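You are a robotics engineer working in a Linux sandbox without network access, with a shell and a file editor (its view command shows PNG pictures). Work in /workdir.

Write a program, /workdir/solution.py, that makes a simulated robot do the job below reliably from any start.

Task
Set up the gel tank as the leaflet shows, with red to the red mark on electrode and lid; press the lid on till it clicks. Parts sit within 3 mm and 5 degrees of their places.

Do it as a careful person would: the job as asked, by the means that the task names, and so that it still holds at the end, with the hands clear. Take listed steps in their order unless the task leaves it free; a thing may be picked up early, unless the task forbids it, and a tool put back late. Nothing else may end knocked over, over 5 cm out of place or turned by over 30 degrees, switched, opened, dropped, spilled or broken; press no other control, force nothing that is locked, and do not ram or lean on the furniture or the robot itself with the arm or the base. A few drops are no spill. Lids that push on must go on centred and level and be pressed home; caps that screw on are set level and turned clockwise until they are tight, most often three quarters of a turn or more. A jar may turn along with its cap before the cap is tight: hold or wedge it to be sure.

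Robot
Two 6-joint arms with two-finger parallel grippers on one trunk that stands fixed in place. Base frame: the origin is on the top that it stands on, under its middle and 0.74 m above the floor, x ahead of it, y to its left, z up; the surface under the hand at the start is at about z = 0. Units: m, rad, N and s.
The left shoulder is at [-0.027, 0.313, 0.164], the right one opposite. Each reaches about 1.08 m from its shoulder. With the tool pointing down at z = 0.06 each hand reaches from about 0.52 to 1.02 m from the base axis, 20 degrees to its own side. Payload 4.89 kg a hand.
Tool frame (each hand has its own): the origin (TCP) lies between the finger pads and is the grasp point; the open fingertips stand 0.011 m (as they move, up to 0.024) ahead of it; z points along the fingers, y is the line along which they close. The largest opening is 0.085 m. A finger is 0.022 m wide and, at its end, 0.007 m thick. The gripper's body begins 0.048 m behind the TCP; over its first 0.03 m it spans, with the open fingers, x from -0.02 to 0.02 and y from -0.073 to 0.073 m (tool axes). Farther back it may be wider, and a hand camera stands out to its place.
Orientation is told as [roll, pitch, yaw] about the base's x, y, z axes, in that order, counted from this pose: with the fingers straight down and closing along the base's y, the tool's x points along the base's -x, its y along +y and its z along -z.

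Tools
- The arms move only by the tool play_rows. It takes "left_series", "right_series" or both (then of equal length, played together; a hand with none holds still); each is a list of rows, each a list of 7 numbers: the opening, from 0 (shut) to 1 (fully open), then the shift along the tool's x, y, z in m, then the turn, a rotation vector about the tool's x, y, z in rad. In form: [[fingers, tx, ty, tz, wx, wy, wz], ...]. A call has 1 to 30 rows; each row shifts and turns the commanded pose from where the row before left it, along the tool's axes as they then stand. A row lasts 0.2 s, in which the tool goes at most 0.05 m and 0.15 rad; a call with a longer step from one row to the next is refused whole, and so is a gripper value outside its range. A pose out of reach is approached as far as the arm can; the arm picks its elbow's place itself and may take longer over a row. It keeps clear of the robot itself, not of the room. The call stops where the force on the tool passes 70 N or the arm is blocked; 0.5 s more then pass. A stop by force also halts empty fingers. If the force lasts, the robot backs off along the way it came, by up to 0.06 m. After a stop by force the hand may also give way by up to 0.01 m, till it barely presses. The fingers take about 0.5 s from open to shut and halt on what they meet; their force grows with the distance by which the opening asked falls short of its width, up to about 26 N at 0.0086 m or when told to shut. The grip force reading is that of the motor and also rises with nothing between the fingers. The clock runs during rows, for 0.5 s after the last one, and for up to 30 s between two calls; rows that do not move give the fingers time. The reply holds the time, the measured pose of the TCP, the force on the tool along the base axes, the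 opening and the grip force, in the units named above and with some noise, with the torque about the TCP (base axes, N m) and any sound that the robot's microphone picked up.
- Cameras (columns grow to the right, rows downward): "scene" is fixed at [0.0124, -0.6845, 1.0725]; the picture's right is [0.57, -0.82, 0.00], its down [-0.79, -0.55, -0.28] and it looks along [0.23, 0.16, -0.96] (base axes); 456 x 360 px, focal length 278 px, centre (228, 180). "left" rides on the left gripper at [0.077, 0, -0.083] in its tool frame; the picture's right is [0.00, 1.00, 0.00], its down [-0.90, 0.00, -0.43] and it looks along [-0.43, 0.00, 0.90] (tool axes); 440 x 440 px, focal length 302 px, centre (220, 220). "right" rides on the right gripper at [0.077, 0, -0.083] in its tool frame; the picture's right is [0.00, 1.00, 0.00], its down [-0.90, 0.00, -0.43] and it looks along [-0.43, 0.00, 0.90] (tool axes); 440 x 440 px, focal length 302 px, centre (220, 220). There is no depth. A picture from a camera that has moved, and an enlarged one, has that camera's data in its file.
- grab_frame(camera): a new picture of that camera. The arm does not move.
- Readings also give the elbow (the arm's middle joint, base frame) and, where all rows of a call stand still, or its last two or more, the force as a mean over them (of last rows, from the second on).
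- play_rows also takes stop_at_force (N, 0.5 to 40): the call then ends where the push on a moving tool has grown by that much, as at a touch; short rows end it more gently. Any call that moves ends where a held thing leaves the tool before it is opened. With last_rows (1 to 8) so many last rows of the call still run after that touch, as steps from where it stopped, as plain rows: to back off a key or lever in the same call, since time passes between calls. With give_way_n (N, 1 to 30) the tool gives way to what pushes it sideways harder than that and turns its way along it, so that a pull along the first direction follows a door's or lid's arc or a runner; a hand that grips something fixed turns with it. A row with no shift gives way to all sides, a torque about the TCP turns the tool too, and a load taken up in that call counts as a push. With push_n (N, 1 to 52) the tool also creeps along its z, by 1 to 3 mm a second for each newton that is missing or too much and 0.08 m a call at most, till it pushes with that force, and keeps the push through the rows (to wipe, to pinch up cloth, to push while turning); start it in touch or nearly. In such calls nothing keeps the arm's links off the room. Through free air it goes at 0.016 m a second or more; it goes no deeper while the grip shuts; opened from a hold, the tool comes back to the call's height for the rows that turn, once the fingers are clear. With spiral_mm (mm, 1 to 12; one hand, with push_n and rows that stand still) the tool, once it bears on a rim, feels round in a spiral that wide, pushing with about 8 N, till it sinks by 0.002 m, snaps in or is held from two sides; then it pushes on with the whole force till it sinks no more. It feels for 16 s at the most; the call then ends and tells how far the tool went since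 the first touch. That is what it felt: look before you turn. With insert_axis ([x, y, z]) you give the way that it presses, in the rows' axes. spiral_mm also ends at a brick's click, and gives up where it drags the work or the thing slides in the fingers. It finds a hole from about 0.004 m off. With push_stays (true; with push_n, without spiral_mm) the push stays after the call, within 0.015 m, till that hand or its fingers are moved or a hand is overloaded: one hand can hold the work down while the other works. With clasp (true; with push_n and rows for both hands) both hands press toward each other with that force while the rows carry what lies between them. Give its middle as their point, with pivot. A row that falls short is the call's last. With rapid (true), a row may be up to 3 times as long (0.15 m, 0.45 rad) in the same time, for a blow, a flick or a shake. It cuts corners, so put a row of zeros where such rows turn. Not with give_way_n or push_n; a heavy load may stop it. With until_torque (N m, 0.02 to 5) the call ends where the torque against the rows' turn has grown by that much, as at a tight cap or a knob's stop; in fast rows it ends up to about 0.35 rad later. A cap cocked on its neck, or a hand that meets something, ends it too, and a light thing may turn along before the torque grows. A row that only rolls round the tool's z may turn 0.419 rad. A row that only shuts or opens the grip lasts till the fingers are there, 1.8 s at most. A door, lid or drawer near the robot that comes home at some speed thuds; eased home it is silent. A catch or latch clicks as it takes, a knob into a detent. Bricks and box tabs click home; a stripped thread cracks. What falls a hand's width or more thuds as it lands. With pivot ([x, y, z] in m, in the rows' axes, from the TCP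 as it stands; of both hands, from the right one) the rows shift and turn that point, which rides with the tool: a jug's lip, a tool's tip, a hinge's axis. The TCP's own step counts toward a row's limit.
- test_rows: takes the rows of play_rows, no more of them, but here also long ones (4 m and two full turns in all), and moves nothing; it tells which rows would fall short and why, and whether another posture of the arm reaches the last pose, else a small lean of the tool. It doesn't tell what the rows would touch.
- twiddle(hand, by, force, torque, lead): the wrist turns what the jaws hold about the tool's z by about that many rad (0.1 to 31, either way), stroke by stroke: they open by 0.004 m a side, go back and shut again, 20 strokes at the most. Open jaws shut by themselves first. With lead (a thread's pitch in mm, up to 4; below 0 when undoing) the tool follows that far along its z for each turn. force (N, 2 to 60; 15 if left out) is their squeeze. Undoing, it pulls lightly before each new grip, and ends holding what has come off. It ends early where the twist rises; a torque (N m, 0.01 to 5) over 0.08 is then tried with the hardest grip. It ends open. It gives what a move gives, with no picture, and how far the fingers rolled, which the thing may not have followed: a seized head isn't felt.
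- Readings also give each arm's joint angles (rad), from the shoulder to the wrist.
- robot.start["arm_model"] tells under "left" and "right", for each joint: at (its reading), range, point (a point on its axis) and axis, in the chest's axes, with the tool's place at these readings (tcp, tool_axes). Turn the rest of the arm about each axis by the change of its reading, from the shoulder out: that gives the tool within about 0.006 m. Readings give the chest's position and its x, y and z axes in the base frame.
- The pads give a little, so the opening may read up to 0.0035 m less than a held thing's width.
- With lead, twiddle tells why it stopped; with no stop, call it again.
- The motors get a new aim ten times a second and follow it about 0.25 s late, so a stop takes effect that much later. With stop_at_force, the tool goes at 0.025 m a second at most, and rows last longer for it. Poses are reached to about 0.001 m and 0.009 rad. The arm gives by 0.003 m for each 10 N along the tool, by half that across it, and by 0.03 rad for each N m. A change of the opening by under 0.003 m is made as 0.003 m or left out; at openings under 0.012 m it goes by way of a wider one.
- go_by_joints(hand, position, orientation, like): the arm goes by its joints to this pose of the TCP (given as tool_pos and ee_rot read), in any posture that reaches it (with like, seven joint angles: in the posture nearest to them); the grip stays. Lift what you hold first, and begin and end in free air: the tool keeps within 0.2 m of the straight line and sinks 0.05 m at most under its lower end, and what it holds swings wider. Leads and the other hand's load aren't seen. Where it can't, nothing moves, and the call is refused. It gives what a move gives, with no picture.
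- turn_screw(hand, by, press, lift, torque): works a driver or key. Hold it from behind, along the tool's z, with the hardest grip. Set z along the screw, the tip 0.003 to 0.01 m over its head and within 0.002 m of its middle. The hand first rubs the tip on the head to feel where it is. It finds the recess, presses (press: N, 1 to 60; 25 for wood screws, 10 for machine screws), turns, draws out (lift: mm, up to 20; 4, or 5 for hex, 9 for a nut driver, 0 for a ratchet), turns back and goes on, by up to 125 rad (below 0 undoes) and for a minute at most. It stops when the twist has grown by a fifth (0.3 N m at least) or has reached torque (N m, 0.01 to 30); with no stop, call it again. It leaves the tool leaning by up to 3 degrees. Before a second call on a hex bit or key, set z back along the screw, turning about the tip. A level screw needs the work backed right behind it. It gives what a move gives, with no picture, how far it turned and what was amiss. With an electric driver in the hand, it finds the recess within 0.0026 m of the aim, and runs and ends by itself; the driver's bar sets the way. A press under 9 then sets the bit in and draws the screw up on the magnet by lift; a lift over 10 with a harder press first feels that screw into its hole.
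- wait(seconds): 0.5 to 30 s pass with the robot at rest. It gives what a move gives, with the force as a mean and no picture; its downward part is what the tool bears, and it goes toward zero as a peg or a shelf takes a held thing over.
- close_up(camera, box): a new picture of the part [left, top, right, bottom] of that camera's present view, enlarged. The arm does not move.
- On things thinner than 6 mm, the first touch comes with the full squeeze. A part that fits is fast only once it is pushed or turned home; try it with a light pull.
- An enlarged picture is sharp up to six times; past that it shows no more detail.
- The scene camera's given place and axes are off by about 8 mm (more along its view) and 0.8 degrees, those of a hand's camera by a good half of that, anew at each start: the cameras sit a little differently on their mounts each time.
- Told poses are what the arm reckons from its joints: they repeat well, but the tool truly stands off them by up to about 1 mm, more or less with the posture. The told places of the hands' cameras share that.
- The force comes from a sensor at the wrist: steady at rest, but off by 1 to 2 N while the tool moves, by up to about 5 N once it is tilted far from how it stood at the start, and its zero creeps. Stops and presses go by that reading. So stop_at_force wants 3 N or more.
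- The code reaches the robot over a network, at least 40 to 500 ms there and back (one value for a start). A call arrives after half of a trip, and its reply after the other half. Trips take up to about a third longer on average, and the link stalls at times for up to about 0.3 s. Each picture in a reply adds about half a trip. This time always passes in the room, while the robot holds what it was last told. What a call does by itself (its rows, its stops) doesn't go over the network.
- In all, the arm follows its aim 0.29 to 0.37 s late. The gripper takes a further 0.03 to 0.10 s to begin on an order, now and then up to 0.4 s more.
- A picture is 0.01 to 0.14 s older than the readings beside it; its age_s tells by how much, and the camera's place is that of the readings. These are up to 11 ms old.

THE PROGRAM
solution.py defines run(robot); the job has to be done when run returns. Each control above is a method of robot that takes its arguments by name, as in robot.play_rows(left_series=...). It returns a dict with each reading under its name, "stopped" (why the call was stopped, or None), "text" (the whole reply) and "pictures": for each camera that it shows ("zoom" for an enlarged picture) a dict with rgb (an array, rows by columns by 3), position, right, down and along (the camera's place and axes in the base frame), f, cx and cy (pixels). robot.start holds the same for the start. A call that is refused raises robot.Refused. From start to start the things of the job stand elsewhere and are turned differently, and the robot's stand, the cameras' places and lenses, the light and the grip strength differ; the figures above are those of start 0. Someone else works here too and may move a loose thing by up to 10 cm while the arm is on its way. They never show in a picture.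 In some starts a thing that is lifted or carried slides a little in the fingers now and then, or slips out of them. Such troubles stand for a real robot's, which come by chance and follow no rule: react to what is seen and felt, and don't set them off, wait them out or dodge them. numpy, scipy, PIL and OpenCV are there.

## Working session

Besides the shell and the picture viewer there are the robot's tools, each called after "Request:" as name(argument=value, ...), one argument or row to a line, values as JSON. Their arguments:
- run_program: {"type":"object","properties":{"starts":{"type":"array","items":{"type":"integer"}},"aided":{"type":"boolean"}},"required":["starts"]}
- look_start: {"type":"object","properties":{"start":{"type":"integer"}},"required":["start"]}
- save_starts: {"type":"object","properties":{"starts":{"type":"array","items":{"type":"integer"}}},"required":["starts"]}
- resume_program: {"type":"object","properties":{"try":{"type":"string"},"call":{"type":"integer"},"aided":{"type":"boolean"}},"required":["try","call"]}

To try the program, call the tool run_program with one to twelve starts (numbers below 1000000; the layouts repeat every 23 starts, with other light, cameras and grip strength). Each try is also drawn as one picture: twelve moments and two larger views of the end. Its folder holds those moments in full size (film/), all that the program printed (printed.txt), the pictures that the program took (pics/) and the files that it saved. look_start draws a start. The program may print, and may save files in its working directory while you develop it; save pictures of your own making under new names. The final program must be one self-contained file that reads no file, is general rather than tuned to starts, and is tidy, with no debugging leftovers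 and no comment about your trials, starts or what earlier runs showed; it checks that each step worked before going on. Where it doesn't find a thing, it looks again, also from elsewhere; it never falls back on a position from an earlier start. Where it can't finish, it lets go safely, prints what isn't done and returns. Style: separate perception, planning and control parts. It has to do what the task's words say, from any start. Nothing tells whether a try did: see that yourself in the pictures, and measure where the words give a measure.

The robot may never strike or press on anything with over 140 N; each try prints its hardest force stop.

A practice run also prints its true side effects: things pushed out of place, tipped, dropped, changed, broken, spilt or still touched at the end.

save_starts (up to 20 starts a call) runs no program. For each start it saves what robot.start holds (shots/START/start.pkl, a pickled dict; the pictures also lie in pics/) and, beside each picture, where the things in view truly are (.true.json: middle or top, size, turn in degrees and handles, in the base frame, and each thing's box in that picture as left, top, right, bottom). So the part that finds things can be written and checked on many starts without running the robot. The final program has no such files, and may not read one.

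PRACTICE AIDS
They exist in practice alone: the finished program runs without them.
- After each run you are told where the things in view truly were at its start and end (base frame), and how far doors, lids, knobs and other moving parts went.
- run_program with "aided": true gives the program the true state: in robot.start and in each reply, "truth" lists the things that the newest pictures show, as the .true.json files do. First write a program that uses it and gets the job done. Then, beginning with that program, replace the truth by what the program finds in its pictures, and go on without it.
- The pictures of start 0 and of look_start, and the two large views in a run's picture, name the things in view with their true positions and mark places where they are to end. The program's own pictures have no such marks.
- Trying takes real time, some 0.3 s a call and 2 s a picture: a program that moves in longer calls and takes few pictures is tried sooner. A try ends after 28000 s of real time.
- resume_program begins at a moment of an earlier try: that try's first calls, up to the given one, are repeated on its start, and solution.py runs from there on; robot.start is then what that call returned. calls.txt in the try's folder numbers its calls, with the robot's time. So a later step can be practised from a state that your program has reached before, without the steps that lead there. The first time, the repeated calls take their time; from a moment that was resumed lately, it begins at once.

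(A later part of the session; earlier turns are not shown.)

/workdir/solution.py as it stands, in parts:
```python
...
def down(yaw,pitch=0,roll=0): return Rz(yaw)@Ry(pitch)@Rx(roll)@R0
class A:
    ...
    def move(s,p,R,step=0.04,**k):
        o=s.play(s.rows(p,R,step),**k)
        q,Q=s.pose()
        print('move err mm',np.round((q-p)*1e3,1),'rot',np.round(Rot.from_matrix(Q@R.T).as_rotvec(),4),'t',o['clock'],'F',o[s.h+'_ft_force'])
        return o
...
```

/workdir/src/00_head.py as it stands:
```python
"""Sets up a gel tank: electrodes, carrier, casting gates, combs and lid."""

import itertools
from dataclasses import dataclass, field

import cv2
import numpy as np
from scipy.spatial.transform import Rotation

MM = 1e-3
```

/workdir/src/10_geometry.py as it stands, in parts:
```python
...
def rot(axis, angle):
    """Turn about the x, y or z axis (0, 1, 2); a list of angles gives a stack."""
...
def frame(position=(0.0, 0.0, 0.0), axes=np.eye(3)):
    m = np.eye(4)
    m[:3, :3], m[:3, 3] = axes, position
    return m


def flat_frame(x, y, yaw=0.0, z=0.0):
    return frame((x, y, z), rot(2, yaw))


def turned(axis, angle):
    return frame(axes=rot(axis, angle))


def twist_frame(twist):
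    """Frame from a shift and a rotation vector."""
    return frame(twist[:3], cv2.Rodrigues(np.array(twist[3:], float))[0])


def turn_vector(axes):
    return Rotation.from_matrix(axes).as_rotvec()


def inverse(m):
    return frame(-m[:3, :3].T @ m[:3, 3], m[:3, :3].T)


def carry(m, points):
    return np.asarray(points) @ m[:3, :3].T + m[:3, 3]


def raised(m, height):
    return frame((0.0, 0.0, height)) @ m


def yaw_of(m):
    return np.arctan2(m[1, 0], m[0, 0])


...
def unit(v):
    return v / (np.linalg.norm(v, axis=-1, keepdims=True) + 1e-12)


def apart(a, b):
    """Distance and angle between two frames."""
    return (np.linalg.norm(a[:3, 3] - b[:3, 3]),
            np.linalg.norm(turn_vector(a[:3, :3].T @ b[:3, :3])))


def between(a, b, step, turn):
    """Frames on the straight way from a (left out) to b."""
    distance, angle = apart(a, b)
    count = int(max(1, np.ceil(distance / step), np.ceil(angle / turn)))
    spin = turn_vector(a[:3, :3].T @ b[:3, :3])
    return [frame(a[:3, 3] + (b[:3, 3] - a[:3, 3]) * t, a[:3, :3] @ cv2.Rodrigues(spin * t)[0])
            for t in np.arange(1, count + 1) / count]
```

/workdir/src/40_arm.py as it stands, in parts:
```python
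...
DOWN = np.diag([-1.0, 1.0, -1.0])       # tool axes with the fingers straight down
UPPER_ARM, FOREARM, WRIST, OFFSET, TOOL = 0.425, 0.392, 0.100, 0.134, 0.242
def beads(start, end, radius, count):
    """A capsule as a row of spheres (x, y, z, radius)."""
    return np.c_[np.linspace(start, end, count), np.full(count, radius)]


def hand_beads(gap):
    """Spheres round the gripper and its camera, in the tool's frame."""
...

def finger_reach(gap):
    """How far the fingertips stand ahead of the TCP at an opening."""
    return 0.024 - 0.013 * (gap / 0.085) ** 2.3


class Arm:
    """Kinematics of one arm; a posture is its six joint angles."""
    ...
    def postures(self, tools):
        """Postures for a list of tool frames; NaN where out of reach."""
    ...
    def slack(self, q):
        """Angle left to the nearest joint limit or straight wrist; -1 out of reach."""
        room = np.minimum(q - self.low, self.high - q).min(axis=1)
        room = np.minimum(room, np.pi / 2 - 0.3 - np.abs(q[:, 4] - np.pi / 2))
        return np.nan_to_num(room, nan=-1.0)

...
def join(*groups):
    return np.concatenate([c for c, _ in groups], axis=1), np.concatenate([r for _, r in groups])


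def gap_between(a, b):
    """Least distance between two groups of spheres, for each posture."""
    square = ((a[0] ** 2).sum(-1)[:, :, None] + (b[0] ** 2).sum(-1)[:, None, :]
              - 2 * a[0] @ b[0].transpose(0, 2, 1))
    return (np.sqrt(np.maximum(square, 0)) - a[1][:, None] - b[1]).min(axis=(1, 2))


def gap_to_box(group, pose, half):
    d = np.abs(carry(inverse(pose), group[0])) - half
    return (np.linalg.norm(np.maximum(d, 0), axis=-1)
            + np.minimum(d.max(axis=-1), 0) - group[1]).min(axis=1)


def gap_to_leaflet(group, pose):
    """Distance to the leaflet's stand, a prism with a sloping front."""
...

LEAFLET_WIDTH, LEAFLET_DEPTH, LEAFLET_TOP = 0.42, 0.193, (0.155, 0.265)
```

```bash
cd /workdir; cat > src/20_parts.py <<'E'


# ---------------------------------------------------------------------------
# The things of the job. Each has its origin under its middle and z up; the
# tank's and the lid's x points to the red end, a plate's x through its faces.
# ---------------------------------------------------------------------------

def block(x, y, z):
    """A box as (middle, half sizes) from ranges in mm; one number n is -n..n."""
    spans = np.array([(-s, s) if np.isscalar(s) else sorted(s) for s in (x, y, z)]) * MM
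    return spans.mean(axis=1), (spans[:, 1] - spans[:, 0]) / 2


@dataclass(frozen=True, eq=False)
class Grip:
    axis: int           # the part's axis along which the fingers close
    width: float
    top: float          # height of the top of what is gripped
    depth: float        # how far the fingertips reach down from there
    opening: float


@dataclass(frozen=True, eq=False)
class Shape:
    bounds: tuple
    colour: str = None
    grip: Grip = None
    entry: float = 0.0  # how far over its seat the part first meets its guides
    keyed: bool = False


def electrode(colour):
    return Shape(block(4, 28, (0, 67)), colour, Grip(0, 0.008, 0.052, 0.015, 0.026), 0.034)


def comb(colour):
    return Shape(block(2.5, 28, (0, 44)), colour, Grip(0, 0.005, 0.044, 0.017, 0.019), 0.030)


GATE = Shape(block(3, 28, (0, 42)), "orange", Grip(0, 0.006, 0.042, 0.018, 0.022), 0.022)
SHAPES = {
    "tank": Shape(block(125, 50, (0, 48)), keyed=True),
    "plate rack": Shape(block(87, 31, (0, 16))),
    "comb rack": Shape(block(72, 31, (0, 36))),
    "red electrode": electrode("red"),
    "black electrode": electrode("black"),
    "carrier": Shape(block(50, 28, (0, 36)), None, Grip(1, 0.056, 0.036, 0.011, 0.074), 0.022),
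    "first gate": GATE,
    "second gate": GATE,
    "purple comb": comb("purple"),
    "yellow comb": comb("yellow"),
    "green comb": comb("green"),
    "lid": Shape(block(111, 37, (0, 64)), None, Grip(1, 0.014, 0.064, 0.016, 0.040), 0.010, True),
}

# The leaflet's steps in their order: each part, what takes it, and its seat there (x, z).
SEATS = {
    "red electrode": ("tank", 0.098, 0.014),
    "black electrode": ("tank", -0.098, 0.014),
    "carrier": ("tank", 0.0, 0.026),
    "first gate": ("tank", 0.0573, 0.026),
    "second gate": ("tank", -0.0573, 0.026),
    "purple comb": ("tank", 0.028, 0.032),
    "yellow comb": ("tank", 0.0, 0.032),
    "green comb": ("tank", -0.028, 0.032),
    "lid": ("tank", 0.0, 0.040),
}

# The leaflet's origin is the middle of its lower front edge; y points to its back.
LEAFLET_WIDTH, LEAFLET_DEPTH, LEAFLET_TOP = 0.42, 0.193, (0.155, 0.265)

# A hand camera in its tool's frame, with x to the picture's right and z along the view.
HAND_CAMERA = frame((0.077, 0.0, -0.083), rot(1, -0.4458) @ rot(2, np.pi / 2))


def finger_reach(gap):
    """How far the fingertips stand ahead of the TCP at an opening."""
    return 0.0243 - 0.0133 * ((gap - 0.015) / 0.070) ** 2


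def half_turn(m):
    return m @ turned(2, np.pi)
E
python3 - <<'E'
import re
s=open('/workdir/src/40_arm.py').read()
s=s.replace('''def finger_reach(gap):
    """How far the fingertips stand ahead of the TCP at an opening."""
    return 0.024 - 0.013 * (gap / 0.085) ** 2.3


''','').replace('''

LEAFLET_WIDTH, LEAFLET_DEPTH, LEAFLET_TOP = 0.42, 0.193, (0.155, 0.265)
''','')
open('/workdir/src/40_arm.py','w').write(s)
E
cat > src/45_planner.py <<'E'


MAST = np.vstack([beads((-0.01, 0, 0.05), (-0.16, 0, 0.80), 0.06, 13),
                  beads((0, -0.02, 0.08), (0, 0.02, 0.08), 0.09, 2),
                  beads((-0.16, 0, 0.85), (-0.08, 0, 1.0), 0.12, 3)])
UNSEEN_HEIGHT = 0.29    # nothing on the bench is taller
ROOMY = 0.035           # more clearance than this earns nothing
TIGHT = 0.006           # less clearance than this rules a pose out
HOVER = 0.014           # height of a part over its guides while it is lined up


def load_beads(shape, in_tool):
    """Spheres that fill a held part, in the tool's frame."""
    middle, half = shape.bounds
    radius = np.clip(half.min(), 0.008, 0.014)
    inner = np.maximum(half - 0.8 * radius, 0)
    grid = itertools.product(*(np.linspace(-h, h, int(np.ceil(h / 0.013)) + 1) for h in inner))
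    centres = carry(in_tool, middle + np.array(list(grid)))
    return np.c_[centres, np.full(len(centres), radius)]


def grasp_frame(grip, flip, tilt):
    """The tool in the part's frame, tilted about the line along which it closes."""
    tip = grip.top - grip.depth + 0.011 * abs(np.sin(tilt))
    return (flat_frame(0, 0, flip + (1 - grip.axis) * np.pi / 2, tip) @ turned(1, tilt)
            @ frame((0, 0, finger_reach(grip.width)), DOWN))


@dataclass
class Move:
    """One way to take a part and set it down."""
    hand: str
    grasp: np.ndarray   # the tool in the part's frame
    lift: float
    goal: np.ndarray    # the part's frame at the end
    merit: float


class Planner:
    """Finds grasps, viewpoints and paths among the things whose places are known."""

    def __init__(self, hands, places):
        self.hands, self.places = hands, places
        self.arms = {name: hand.arm for name, hand in hands.items()}
        self.random = np.random.default_rng(0)

    def other_arm(self, name):
        other = self.hands["left" if name == "right" else "right"]
        return join(*other.arm.body(other.posture, hand_beads(other.gap)).values())

    def clearance(self, name, q, gap, load=None, ignore=(), low=False, alone=False):
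        """Free space round an arm in each posture; -1 where the joints can't take it.

        Things in ignore may be touched by the hand; with low it may near the bench.
        """
        arm, q = self.arms[name], np.atleast_2d(q)
        result = np.full(len(q), -1.0)
        valid = arm.slack(q) > 0.04
        if not valid.any():
            return result
        extra = hand_beads(gap) if load is None else np.vstack([hand_beads(gap), load])
        body = arm.body(q[valid], extra)
        hand, outer = body["hand"], join(body["hand"], body["wrist"], body["fore"])
        moving = join(outer, body["upper"])
        plain = (hand[0][:, 4:], hand[1][4:])
        gaps = [gap_between(join(hand, body["wrist"]), body["foot"]),
                gap_between(hand, body["upper"]), gap_between(plain, body["fore"]),
                gap_between(moving, (MAST[None, :, :3], MAST[:, 3]))]
        other = self.other_arm(name)
        gaps.append(gap_between(moving, (other[0][:, :9], other[1][:9]) if alone else other) - 0.015)
        above = (outer[0][..., 2] - outer[1]).min(axis=1)
        bulky = outer[1] > 0.025
        gaps.append((outer[0][:, bulky, 2] - outer[1][bulky]).min(axis=1) if low else above)
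        if "leaflet" in self.places:
            gaps.append(gap_to_leaflet(moving, self.places["leaflet"]))
        else:
            gaps.append(above - UNSEEN_HEIGHT + ROOMY)
        for thing, pose in self.places.items():
            if thing in SHAPES and thing not in ignore:
                middle, half = SHAPES[thing].bounds
                gaps.append(gap_to_box(hand, pose @ frame(middle), half))
        result[valid] = np.min(gaps, axis=0)
        return result

    def room(self, name, tools, gap, **options):
        return self.clearance(name, self.arms[name].postures(tools), gap, **options)

    def path(self, name, goal, gap, load=None, ignore=()):
        """Tool frames that lead to the goal clear of everything, or None."""
        arm, start = self.arms[name], self.hands[name].posture
        end = arm.postures(goal)[0]
        ends = self.clearance(name, [start, end], gap, load, ignore)
        if ends[1] < 0:
            return None

        def sweep(stops):
            legs = [np.linspace(a, b, int(np.abs(b - a).max() / 0.035) + 2)[1:]
                    for a, b in zip(stops[:-1], stops[1:])]
            return np.vstack(legs)

        def cost(stops):
            q = sweep(stops)
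            spots = arm.tools(q)[:, :3, 3]
            from_start = np.linalg.norm(spots - arm.tools(start)[0, :3, 3], axis=1)
            from_end = np.linalg.norm(spots - goal[:3, 3], axis=1)
            due = np.minimum(ends[0] + 0.25 * from_start, ends[1] + 0.25 * from_end)
            room = self.clearance(name, q, gap, load, ignore)
            if (room < np.minimum(due - 0.003, TIGHT)).any():
                return np.inf
            short = np.max(np.minimum(due, ROOMY) - room).clip(0.003) - 0.003
            return 60 * short + 0.004 * len(q) + np.linalg.norm(np.diff(spots, axis=0), axis=1).sum()

        def over(q, height):
            return arm.postures(raised(arm.tools(q)[0], height))[0]

        def drawn_in(q, height):
            """The posture with the hand raised, and nearer to the shoulder if need be."""
            tool = raised(arm.tools(q)[0], height)
            inward = unit((arm.shoulder - tool[:3, 3]) * (1, 1, 0))
            options = arm.postures([frame(inward * d) @ tool for d in np.arange(0, 0.3, 0.02)])
            return options[np.argmax(arm.slack(options) > 0.05)]

        routes = [[start, end]]
        for a, b in ((0.04, 0), (0, 0.04), (0.04, 0.04), (0.1, 0.1), (0.1, 0), (0, 0.1),
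                     (0.2, 0.2), (0.2, 0), (0, 0.2), (0.32, 0.32), (0.32, 0), (0, 0.32)):
            routes.append([start, drawn_in(start, a), drawn_in(end, b), end])
        best, least = None, np.inf
        for count in itertools.count():
            if count < len(routes):
                stops = routes[count]
            elif least < 3.0 or count > 120:
                break
            else:
                a, b = drawn_in(start, self.random.uniform(0, 0.2)), drawn_in(end, self.random.uniform(0, 0.2))
                via = a + (b - a) * self.random.uniform(0.2, 0.8)
                stops = [start, a, via + self.random.normal(0, (0.3, 0.3, 0.4, 0.3, 0.1, 0.4)), b, end]
            if np.isfinite(stops).all():
                value = cost(stops)
                if value < least:
                    best, least = stops, value
                if count == 0 and value < 0.25:
                    break
        if best is None:
            return None
        tools, kept = arm.tools(sweep(best)), [self.hands[name].aim]
        for tool, following in zip(tools[:-1], tools[1:]):
            distance, angle = apart(kept[-1], following)
            if distance > 0.045 or angle > 0.14:
                kept.append(tool)
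        return kept[1:] + [goal]

    def neighbours(self, pose):
        """Names of the things that stand in or hold whatever is at this pose."""
        found = set()
        for holder in ("tank", "plate rack", "comb rack"):
            if holder in self.places:
                def within(m):
                    middle, half = SHAPES[holder].bounds
                    return (np.abs(carry(inverse(self.places[holder]), m[:3, 3]))[:2] < half[:2]).all()
                if within(pose):
                    found |= {thing for thing, m in self.places.items() if within(m)}
        return found

    def moves(self, thing, goals, hands):
        """Ways to bring a part to one of the goals, the best first."""
        shape, pose = SHAPES[thing], self.places[thing]
        grip, found = shape.grip, []
        at_start = self.neighbours(pose) | {thing}
        for name, flip, tilt in itertools.product(hands, (0, np.pi), np.radians(TILTS)):
            grasp = grasp_frame(grip, flip, tilt)
            load, pick = load_beads(shape, inverse(grasp)), pose @ grasp
            lifts = (0.0, 0.025, 0.05, 0.08)
            room = self.room(name, [raised(pick, h) for h in lifts], grip.opening, load=load,
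                             ignore=at_start, low=True, alone=True)
            if room[:3].min() < TIGHT:
                continue
            lift = lifts[3] if room[3] >= min(room[:3].min(), ROOMY) else lifts[2]
            for goal in goals:
                stops = [raised(goal @ grasp, h * (shape.entry + HOVER + 0.01)) for h in (0, 0.5, 1)]
                there = self.room(name, stops, grip.opening, load=load, low=True, alone=True,
                                  ignore=self.neighbours(goal) | {thing})
                least = min(room[:3].min(), there.min())
                if least >= TIGHT:
                    q = self.arms[name].postures([pick, stops[0]])
                    merit = (min(least, ROOMY) - 0.025 * abs(tilt)
                             + 0.06 * min(self.arms[name].slack(q).min(), 0.3)
                             - 0.0006 * np.abs(q[0] - q[1]).max()
                             - 0.0003 * np.abs(q[0] - self.hands[name].posture).max())
                    found.append(Move(name, grasp, lift, goal, merit))
        return sorted(found, key=lambda move: -move.merit)

    def sight(self, name, tools, points):
        """Which points the hand's camera sees from each tool frame."""
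        arm, tools = self.arms[name], np.array(tools).reshape(-1, 4, 4)
        cameras = tools @ HAND_CAMERA
        rays = points[None] - cameras[:, None, :3, 3]
        local = rays @ cameras[:, :3, :3]
        u, v = (local[..., i] / np.maximum(local[..., 2], 1e-3) for i in (0, 1))
        seen = (np.abs(u) < 0.68) & (np.abs(v) < 0.68) & ((v < 0.13) | (np.abs(u) < 0.32))
        body = arm.body(arm.postures(tools), hand_beads(0.085))
        length, rays = np.linalg.norm(rays, axis=-1), unit(rays)
        for centres, radii in (body["foot"], body["upper"], self.other_arm(name),
                               (MAST[None, :, :3], MAST[:, 3] - 0.02)):
            towards = centres - cameras[:, None, :3, 3]
            along = rays @ towards.transpose(0, 2, 1)
            near = (towards ** 2).sum(-1)[:, None] - along ** 2 < radii ** 2
            seen &= ~(near & (along > 0) & (along < length[..., None])).any(axis=2)
        if "leaflet" in self.places:
            for t in np.linspace(0.3, 0.95, 8):
                spots = cameras[:, None, :3, 3] + rays * (length * t)[..., None]
                gaps = gap_to_leaflet((spots.reshape(-1, 1, 3), 0.0), self.places["leaflet"])
                seen &= gaps.reshape(seen.shape) > 0.003
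        return seen

    def viewpoints(self, name, target, points, distance, like, gap=0.085, **options):
        """Tool frames that show the points round a target, those most like a frame first."""
        arm = self.arms[name]
        tools = [like]
        for yaw, pitch, roll, far in itertools.product(
                yaw_of(like @ frame(axes=DOWN)) + np.radians(np.arange(0, 360, 30)),
                (0.45, 0.2, 0.0, -0.2), (0.0, 0.3, -0.3), (1.0, 1.35)):
            tools.append(looking_at(target, distance * far, rot(2, yaw) @ rot(1, pitch) @ rot(0, roll) @ DOWN))
        tools = np.array(tools)
        room = self.room(name, tools, gap, **options)
        tools, room = tools[room > 2 * TIGHT], room[room > 2 * TIGHT]
        if not len(tools):
            return []
        cost = (np.array([0.1 * a + 0.5 * d for d, a in (apart(like, tool) for tool in tools)])
                + 1.5 * (1 - self.sight(name, tools, points).mean(axis=1))
                + 8 * (ROOMY - np.minimum(room, ROOMY))
                + 0.5 * (0.25 - np.minimum(arm.slack(arm.postures(tools)), 0.25)))
        return list(tools[np.argsort(cost)])

    def lookouts(self, name, cells, weights, used):
        """High tool frames, those that show most of the weighted cells first."""
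        arm, tools = self.arms[name], []
        for heading, reach, spin, pitch in itertools.product(
                np.radians(np.arange(-125, 126, 25)), (0.30, 0.45, 0.60),
                (0.0, 1.4, -1.4, 2.8, -2.8), (0.45, 0.2)):
            spot = arm.shoulder * (1, 1, 0) + rot(2, heading) @ (reach, arm.side * OFFSET, 0.43)
            tools.append(frame(spot, rot(2, heading + spin) @ rot(1, pitch) @ DOWN))
        tools = np.array(tools)
        tools = tools[self.room(name, tools, 0.085) > ROOMY]
        if not len(tools):
            return []
        cameras = (tools @ HAND_CAMERA)[:, :3, 3]
        steep = unit(cameras[:, None] - cells[None])[..., 2]
        gain = (self.sight(name, tools, cells) * np.clip((steep - 0.72) / 0.12, 0, 1)) @ weights
        gain /= 1 + 0.06 * np.abs(arm.postures(tools) - self.hands[name].posture).max(axis=1)
        for spot in used:
            gain *= np.clip(np.linalg.norm(cameras - spot, axis=1) / 0.12, 0.1, 1)
        return [(gain[i], tools[i]) for i in np.argsort(-gain)[:5]]

    def rests(self, name):
        """Tool frames at which an idle arm is out of the way."""
        arm = self.arms[name]
        return [frame(arm.shoulder * (1, 1, 0) + rot(2, heading) @ (0.42, arm.side * OFFSET, 0.45),
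                      rot(2, heading) @ DOWN) for heading in -arm.side * np.radians((35, 15, 55, 0))]


TILTS = (0, 8, -8, 16, -16, 24, -24, 30, -30)


def looking_at(target, distance, axes):
    """The tool frame with these axes whose camera has the target in its picture's middle."""
    camera = frame(axes=axes) @ HAND_CAMERA
    return frame(target - distance * camera[:3, 2] - camera[:3, 3], axes)
E
cat > src/50_hand.py <<'E'


# ---------------------------------------------------------------------------
# Control
# ---------------------------------------------------------------------------

FULL_OPENING = 0.085


class Hand:
    """Drives one arm and keeps track of the pose that it was last told."""

    def __init__(self, robot, name, readings):
        self.robot, self.name, self.readings = robot, name, readings
        self.arm = Arm(name, robot.start)
        self.aim = self.pose
        self.opening = self.gap

    def read(self, key):
        return np.array(self.readings[f"{self.name}_{key}"])

    @property
    def pose(self):
        return frame(self.read("tool_pos"), Rotation.from_euler("xyz", self.read("ee_rot")).as_matrix() @ DOWN)

    @property
    def posture(self):
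        return np.delete(self.read("joint angles"), 2)

    @property
    def gap(self):
        return float(self.read("finger_gap"))

    @property
    def force(self):
        return self.read("ft_force")

    def play(self, tools, **options):
        """Goes through the tool frames, one a row; returns why it stopped short, or None."""
        for first in range(0, len(tools), 30):
            batch = [self.aim] + list(tools[first:first + 30])
            steps = [inverse(a) @ b for a, b in zip(batch[:-1], batch[1:])]
            rows = [[min(self.opening / FULL_OPENING, 1.0), *step[:3, 3].tolist(),
                     *turn_vector(step[:3, :3]).tolist()] for step in steps]
            reply = self.robot.play_rows(**{self.name + "_series": rows}, **options)
            self.readings.update(reply)
            self._follow_up(batch, reply["stopped"])
            if reply["stopped"]:
                return reply["stopped"]
        return None

    def _follow_up(self, batch, stopped):
        """Works out where the aim now lies, from the rows and the measured pose."""
        pose, aim = self.pose, batch[-1]
        if stopped:
            line = [m for a, b in zip(batch[:-1], batch[1:]) for m in [a] + between(a, b, 0.0003, 0.004)]
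            aim = min(line, key=lambda m: np.dot(apart(m, pose), (1.0, 0.1)))
        distance, angle = apart(aim, pose)
        pressing = np.linalg.norm(self.force) > 6.0
        if not pressing and (distance > 0.003 or angle > 0.025):
            aim = pose
        elif not pressing and not stopped and len(batch) > 4:
            aim = aim @ twist_frame(0.15 * np.r_[(inverse(aim) @ pose)[:3, 3], turn_vector((inverse(aim) @ pose)[:3, :3])])
        self.aim = aim

    def line(self, goal, step=0.02, **options):
        return self.play(between(self.aim, goal, step, 0.1), **options)

    def follow(self, tools):
        frames = [self.aim]
        for tool in tools:
            frames += between(frames[-1], tool, 0.048, 0.145)
        return self.play(frames[1:])

    def set_opening(self, opening):
        self.opening = opening
        self.play([self.aim] * 2)

    def wait(self, seconds=0.5):
        self.readings.update(self.robot.wait(seconds=seconds))
E
cat > dev/aided1.py <<'E'

import pickle,time,json
NAMES={'gel tank':'tank','gel carrier':'carrier','black electrode plate':'black electrode','red electrode plate':'red electrode','purple well comb':'purple comb','yellow well comb':'yellow comb','green well comb':'green comb','safety lid':'lid','gel tank leaflet':'leaflet'}
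def run(robot):
    readings=dict(robot.start);hands={n:Hand(robot,n,readings) for n in('left','right')}
    places={};done=set();LOG=[];pl=Planner(hands,places)
    def absorb(truth):
        gates=[t for t in truth if t['name']=='casting gate']
        for t in truth:
            n=NAMES.get(t['name'])
            if t['name']=='casting gate':
                if len(gates)==2 and 'first gate' not in places: n='first gate' if t is gates[0] else 'second gate'
                else: continue
            if n is None or n in done: continue
            m=flat_frame(*t['centre'][:2],np.radians(t['yaw']),t['foot_top_z'][0])
            if n=='leaflet': m=m@frame((0,-.0965,0))
            if n in places and apart(m,places[n])[0]>.003: print('MOVED',n,places[n][:3,3].round(3),m[:3,3],t['tilt'])
            places[n]=m
    def snap(tag,cam,box=None):
        o=robot.close_up(camera=cam,box=box) if box else robot.grab_frame(camera=cam)
        P=o['pictures']['zoom' if box else cam]
        LOG.append(dict(tag=tag,cam=cam,pic=P,truth=o.get('truth'),readings={k:v for k,v in readings.items() if k not in('pictures','truth','text','arm_model')},places=dict(places)))
        absorb(o.get('truth',[]));return P
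    def go(h,goal,load=None,ignore=()):
        t=time.time();p=pl.path(h.name,goal,h.gap,load,ignore)
        if p is None: print('NO PATH');return 'nopath'
        t=time.time()-t
        s=h.follow(p)
        d=apart(h.pose,goal)
        if s or d[0]>.002 or t>3: print('  go',len(p),'plan %.1fs'%t,np.round(d,4),s)
        return s
    try:
        S=robot.start['pictures']['scene'];focus=S['position']-S['along']*S['position'][2]/S['along'][2]
        main='left' if focus[1]>0 else 'right';h=hands[main];idle=hands['left' if main=='right' else 'right']
        for k in hands.values():
            if k.pose[2,3]<.38: k.line(raised(k.aim,.38-k.pose[2,3]),.04)
        for r in pl.rests(idle.name):
            if go(idle,r) is None: break
        g=np.stack(np.meshgrid(np.arange(-.05,1.1,.06),np.arange(-1.3,1.3,.06),[.03]),-1).reshape(-1,3)
        w=np.exp(-(np.linalg.norm((g-focus)[:,:2],axis=1)/.5)**4)*(np.linalg.norm((g-h.arm.shoulder)[:,:2],axis=1)<1.0)
        g,w=g[w>.02],w[w>.02];used=[]
        for i in range(3):
            t=time.time();L=pl.lookouts(main,g,w,used);print('lookout',L[0][0],L[0][1][:3,3].round(2),'%.1fs'%(time.time()-t))
            for _,tool in L:
                if go(h,tool) is None: break
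            w=w*np.where(pl.sight(main,tool,g)[0],.15,1);used.append((tool@HAND_CAMERA)[:3,3])
            snap('survey',main)
            if i!=1: snap('scene','scene')
            for b in ([0,0,240,240],[200,0,440,240],[100,200,340,440]): snap('surveyz',main,b)
        absorb(robot.start['truth'])
        print(sorted(places))
        tank=places['tank'];c=tank[:3,3]+(0,0,.02);pts=carry(tank,[(x,y,.02) for x in(-.12,0,.12) for y in(-.05,.05)])
        head=h.arm.side*h.arm.postures(frame(c+(0,0,.15),DOWN))[0,0]
        for dy,pitch in((-1.9,.1),(0,.3),(1.9,0)):
            like=looking_at(c,.26,rot(2,head+dy)@rot(1,pitch)@DOWN)
            for v in pl.viewpoints(main,c,pts,.26,like)[:4]:
                if go(h,v) is None: break
            snap('calib',main)
        for thing,(host,x,z) in SEATS.items():
            shape=SHAPES[thing];grip=shape.grip
            def goals():
                g=places['tank']@frame((x,0,z));return [g] if shape.keyed else [g,half_turn(g)]
            for attempt in range(3):
                t=time.time();M=pl.moves(thing,goals(),[main])
                if not M: break
                m=M[0];pose=places[thing];pick=pose@m.grasp
                c=carry(pose,(0,0,grip.top*.8));mid,half=shape.bounds
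                pts=carry(pose,[(a*half[0],b*half[1],grip.top*.8) for a in(-1,0,1) for b in(-1,1)])
                dist=.27 if thing=='lid' else .2
                for v in pl.viewpoints(main,c,pts,dist,looking_at(c,dist,pick[:3,:3]))[:4]:
                    if go(h,v) is None: break
                P=snap('look '+thing,main)
                if apart(pose,places[thing])[0]<.003: break
            if not M: print('NO MOVE',thing);continue
            print(thing,'tilt',np.degrees(np.arccos(-m.grasp[2,2])).round(),'lift',m.lift,'merit',round(m.merit,3),'t',readings['clock'])
            k=int(302*(np.hypot(*half[:2])+.025)/dist);snap('lookz '+thing,main,[220-k,220-k,220+k,220+k])
            pick=places[thing]@m.grasp
            h.opening=grip.opening
            go(h,raised(pick,.04),ignore=pl.neighbours(places[thing])|{thing})
            s=h.line(pick,.01,stop_at_force=8)
            h.set_opening(0.0);print('  grip',h.gap,h.read('gripper_force'),h.force,s)
            snap('gripped '+thing,main)
            s=h.line(raised(h.aim,m.lift),.015);print('  lifted',h.gap,h.force,s)
            if s: print(readings['text'][:300]);snap('lost',main);snap('lost','scene');break
            done.add(thing);near=pl.neighbours(places[thing]);del places[thing]
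            load=load_beads(shape,inverse(m.grasp))
            def goal(): return min(goals(),key=lambda g:apart(g,m.goal)[1])
            s=go(h,raised(goal()@m.grasp,shape.entry+HOVER),load,pl.neighbours(goal()))
            if s: print(readings['text'][:300]);snap('lost',main);snap('lost','scene');break
            snap('hover '+thing,main);snap('hoverz '+thing,main,[130,150,310,330])
            h.line(raised(goal()@m.grasp,shape.entry+HOVER))
            f0=h.force
            s=h.line(raised(goal()@m.grasp,-.003),.005,stop_at_force=10)
            print('  inserted',((inverse(goal())@h.pose@inverse(m.grasp))[:3,3]*1e3).round(1),h.force-f0,h.gap,s and s[:40])
            if thing=='lid':
                for i in range(6):
                    s=h.line(raised(h.aim,-.003),.002);print('  press',((inverse(goal())@h.pose@inverse(m.grasp))[:3,3]*1e3).round(1),h.force-f0,h.gap,s,[(k,v) for k,v in readings.items() if 'sound' in k or 'heard' in k])
                    if 'click' in readings['text'] or h.force[2]>50: print(readings['text'][-300:]);break
                h.line(h.pose)
            h.set_opening(grip.opening)
            h.line(raised(h.aim,.07),.015)
            places[thing]=goal()
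            snap('placed '+thing,main)
            print('  truth',[(t['name'],t['centre'],t['yaw'],t['tilt']) for t in LOG[-1]['truth'] if np.linalg.norm(t['centre'][:2]-goal()[:2,3])<.012],'want',goal()[:3,3].round(4))
        h.line(raised(h.aim,.05),.03);snap('end',main)
    finally:
        pickle.dump(LOG,open('log.pkl','wb'))
E
cat src/00_head.py src/10_geometry.py src/20_parts.py src/40_arm.py src/45_planner.py src/50_hand.py dev/aided1.py > solution.py; python3 -c "
import solution as s;print(s.HAND_CAMERA.round(3))"
```

```text
[[ 0.    -0.902 -0.431  0.077]
 [ 1.     0.     0.     0.   ]
 [ 0.    -0.431  0.902 -0.083]
 [ 0.     0.     0.     1.   ]]
```

Request:
run_program(
  starts=[1,6],
  aided=true,
)

```text
start 1: the program crashed; ended at 66 s after 42 calls; force stops 0; side effects: none; picture: runs/009_start1/film.png
truly, at the start (base frame, m): gel tank middle [0.63, 0.283, 0.024], turned 133.0 degrees; gel carrier middle [0.503, 0.197, 0.018], turned 163.0 degrees; black electrode plate middle [0.238, 0.153, 0.038], turned 45.0 degrees; red electrode plate middle [0.268, 0.183, 0.038], turned 45.0 degrees; casting gate middle [0.298, 0.213, 0.025], turned 45.0 degrees; casting gate middle [0.327, 0.243, 0.025], turned 45.0 degrees; green well comb middle [0.786, 0.546, 0.028], turned 45.0 degrees; yellow well comb middle [0.727, 0.486, 0.028], turned 45.0 degrees; purple well comb middle [0.757, 0.516, 0.028], turned 45.0 degrees; safety lid middle [0.652, 0.699, 0.032], turned 1.0 degrees; gel tank leaflet middle [0.359, 0.51, 0.133], turned 41.0 degrees
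truly, at the end (base frame, m): gel tank middle [0.63, 0.283, 0.024], turned 133.0 degrees; gel carrier middle [0.631, 0.283, 0.044], turned 133.0 degrees; black electrode plate middle [0.238, 0.153, 0.038], turned 45.0 degrees; red electrode plate middle [0.268, 0.183, 0.038], turned 45.0 degrees; casting gate middle [0.298, 0.213, 0.025], turned 45.0 degrees; casting gate middle [0.327, 0.243, 0.025], turned 45.0 degrees; green well comb middle [0.786, 0.546, 0.028], turned 45.0 degrees; yellow well comb middle [0.727, 0.486, 0.028], turned 45.0 degrees; purple well comb middle [0.757, 0.516, 0.028], turned 45.0 degrees; safety lid middle [0.652, 0.699, 0.032], turned 1.0 degrees; gel tank leaflet middle [0.359, 0.51, 0.133], turned 41.0 degrees
lookout 86.38760351886589 [0.51 0.29 0.43] 0.2s
lookout 36.10505594468734 [0.66 0.29 0.43] 0.1s
lookout 21.205605671494578 [0.66 0.55 0.43] 0.1s
['black electrode', 'carrier', 'first gate', 'green comb', 'leaflet', 'lid', 'purple comb', 'red electrode', 'tank', 'yellow comb']
NO MOVE red electrode
NO MOVE black electrode
carrier tilt 0.0 lift 0.08 merit 0.052 t 43.5
  grip 0.0562 35.8 [ 0.6 -0.4  0.3] None
  lifted 0.0562 [ 0.4  0.2 -1.2] None
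  inserted [-0.1 -0.2 -0.2] [-0.8  1.1  8.6] 0.0562 None
  truth [('gel tank', [0.63, 0.283, 0.024], 133.0, 0), ('gel carrier', [0.631, 0.283, 0.044], 133.0, 0)] want [0.63  0.283 0.026]
NO MOVE first gate
Traceback (most recent call last):
  File "solution.py", line 721, in run
    t=time.time();M=pl.moves(thing,goals(),[main])
                    ~~~~~~~~^^^^^^^^^^^^^^^^^^^^^^
  File "solution.py", line 476, in moves
    shape, pose = SHAPES[thing], self.places[thing]
                                 ~~~~~~~~~~~^^^^^^^
KeyError: 'second gate'

start 6: the program crashed; ended at 57 s after 43 calls; force stops 0; side effects: none; picture: runs/009_start6/film.png
truly, at the start (base frame, m): gel tank middle [0.279, -0.504, 0.024], turned 18.0 degrees; gel carrier middle [0.215, -0.283, 0.018], turned -161.0 degrees; black electrode plate middle [0.34, -0.177, 0.038], turned -90.0 degrees; red electrode plate middle [0.34, -0.219, 0.038], turned -90.0 degrees; casting gate middle [0.34, -0.261, 0.025], turned -90.0 degrees; casting gate middle [0.34, -0.303, 0.025], turned -90.0 degrees; green well comb middle [0.23, -0.842, 0.028], turned -90.0 degrees; yellow well comb middle [0.23, -0.758, 0.028], turned -90.0 degrees; purple well comb middle [0.23, -0.8, 0.028], turned -90.0 degrees; safety lid middle [0.393, -0.869, 0.032], turned 136.0 degrees; scrap dish middle [0.29, 0.1, 0.013], turned -90.0 degrees; crusted electrode middle [0.42, 0.2, 0.023], turned -90.0 degrees
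truly, at the end (base frame, m): gel tank middle [0.279, -0.504, 0.024], turned 18.0 degrees; gel carrier middle [0.279, -0.504, 0.044], turned -162.0 degrees; black electrode plate middle [0.34, -0.177, 0.038], turned -90.0 degrees; red electrode plate middle [0.34, -0.219, 0.038], turned -90.0 degrees; casting gate middle [0.34, -0.261, 0.025], turned -90.0 degrees; casting gate middle [0.34, -0.303, 0.025], turned -90.0 degrees; green well comb middle [0.23, -0.842, 0.028], turned -90.0 degrees; safety lid middle [0.393, -0.869, 0.032], turned 136.0 degrees; gel tank leaflet middle [0.56, -0.436, 0.133], turned -84.0 degrees
lookout 86.25506777974148 [ 0.45 -0.68  0.43] 0.1s
lookout 28.816982060037546 [ 0.66 -0.55  0.43] 0.3s
lookout 25.69952939962964 [ 0.28 -0.17  0.43] 0.3s
['black electrode', 'carrier', 'first gate', 'green comb', 'leaflet', 'lid', 'purple comb', 'red electrode', 'tank', 'yellow comb']
NO MOVE red electrode
NO MOVE black electrode
carrier tilt 24.0 lift 0.08 merit 0.041 t 40.2
  grip 0.0561 26.9 [ 0.5  0.  -1.2] None
  lifted 0.0561 [ 0.9  0.5 -2.8] None
  inserted [-0.3 -0.2  0. ] [ 0.  -0.8  1.2] 0.0561 stopped in row 8 (right hand): the force
  truth [('gel tank', [0.279, -0.504, 0.024], 18.0, 0), ('gel carrier', [0.279, -0.504, 0.044], -162.0, 0)] want [ 0.279 -0.504  0.026]
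NO MOVE first gate
Traceback (most recent call last):
  File "solution.py", line 721, in run
    t=time.time();M=pl.moves(thing,goals(),[main])
                    ~~~~~~~~^^^^^^^^^^^^^^^^^^^^^^
  File "solution.py", line 476, in moves
    shape, pose = SHAPES[thing], self.places[thing]
                                 ~~~~~~~~~~~^^^^^^^
KeyError: 'second gate'
```

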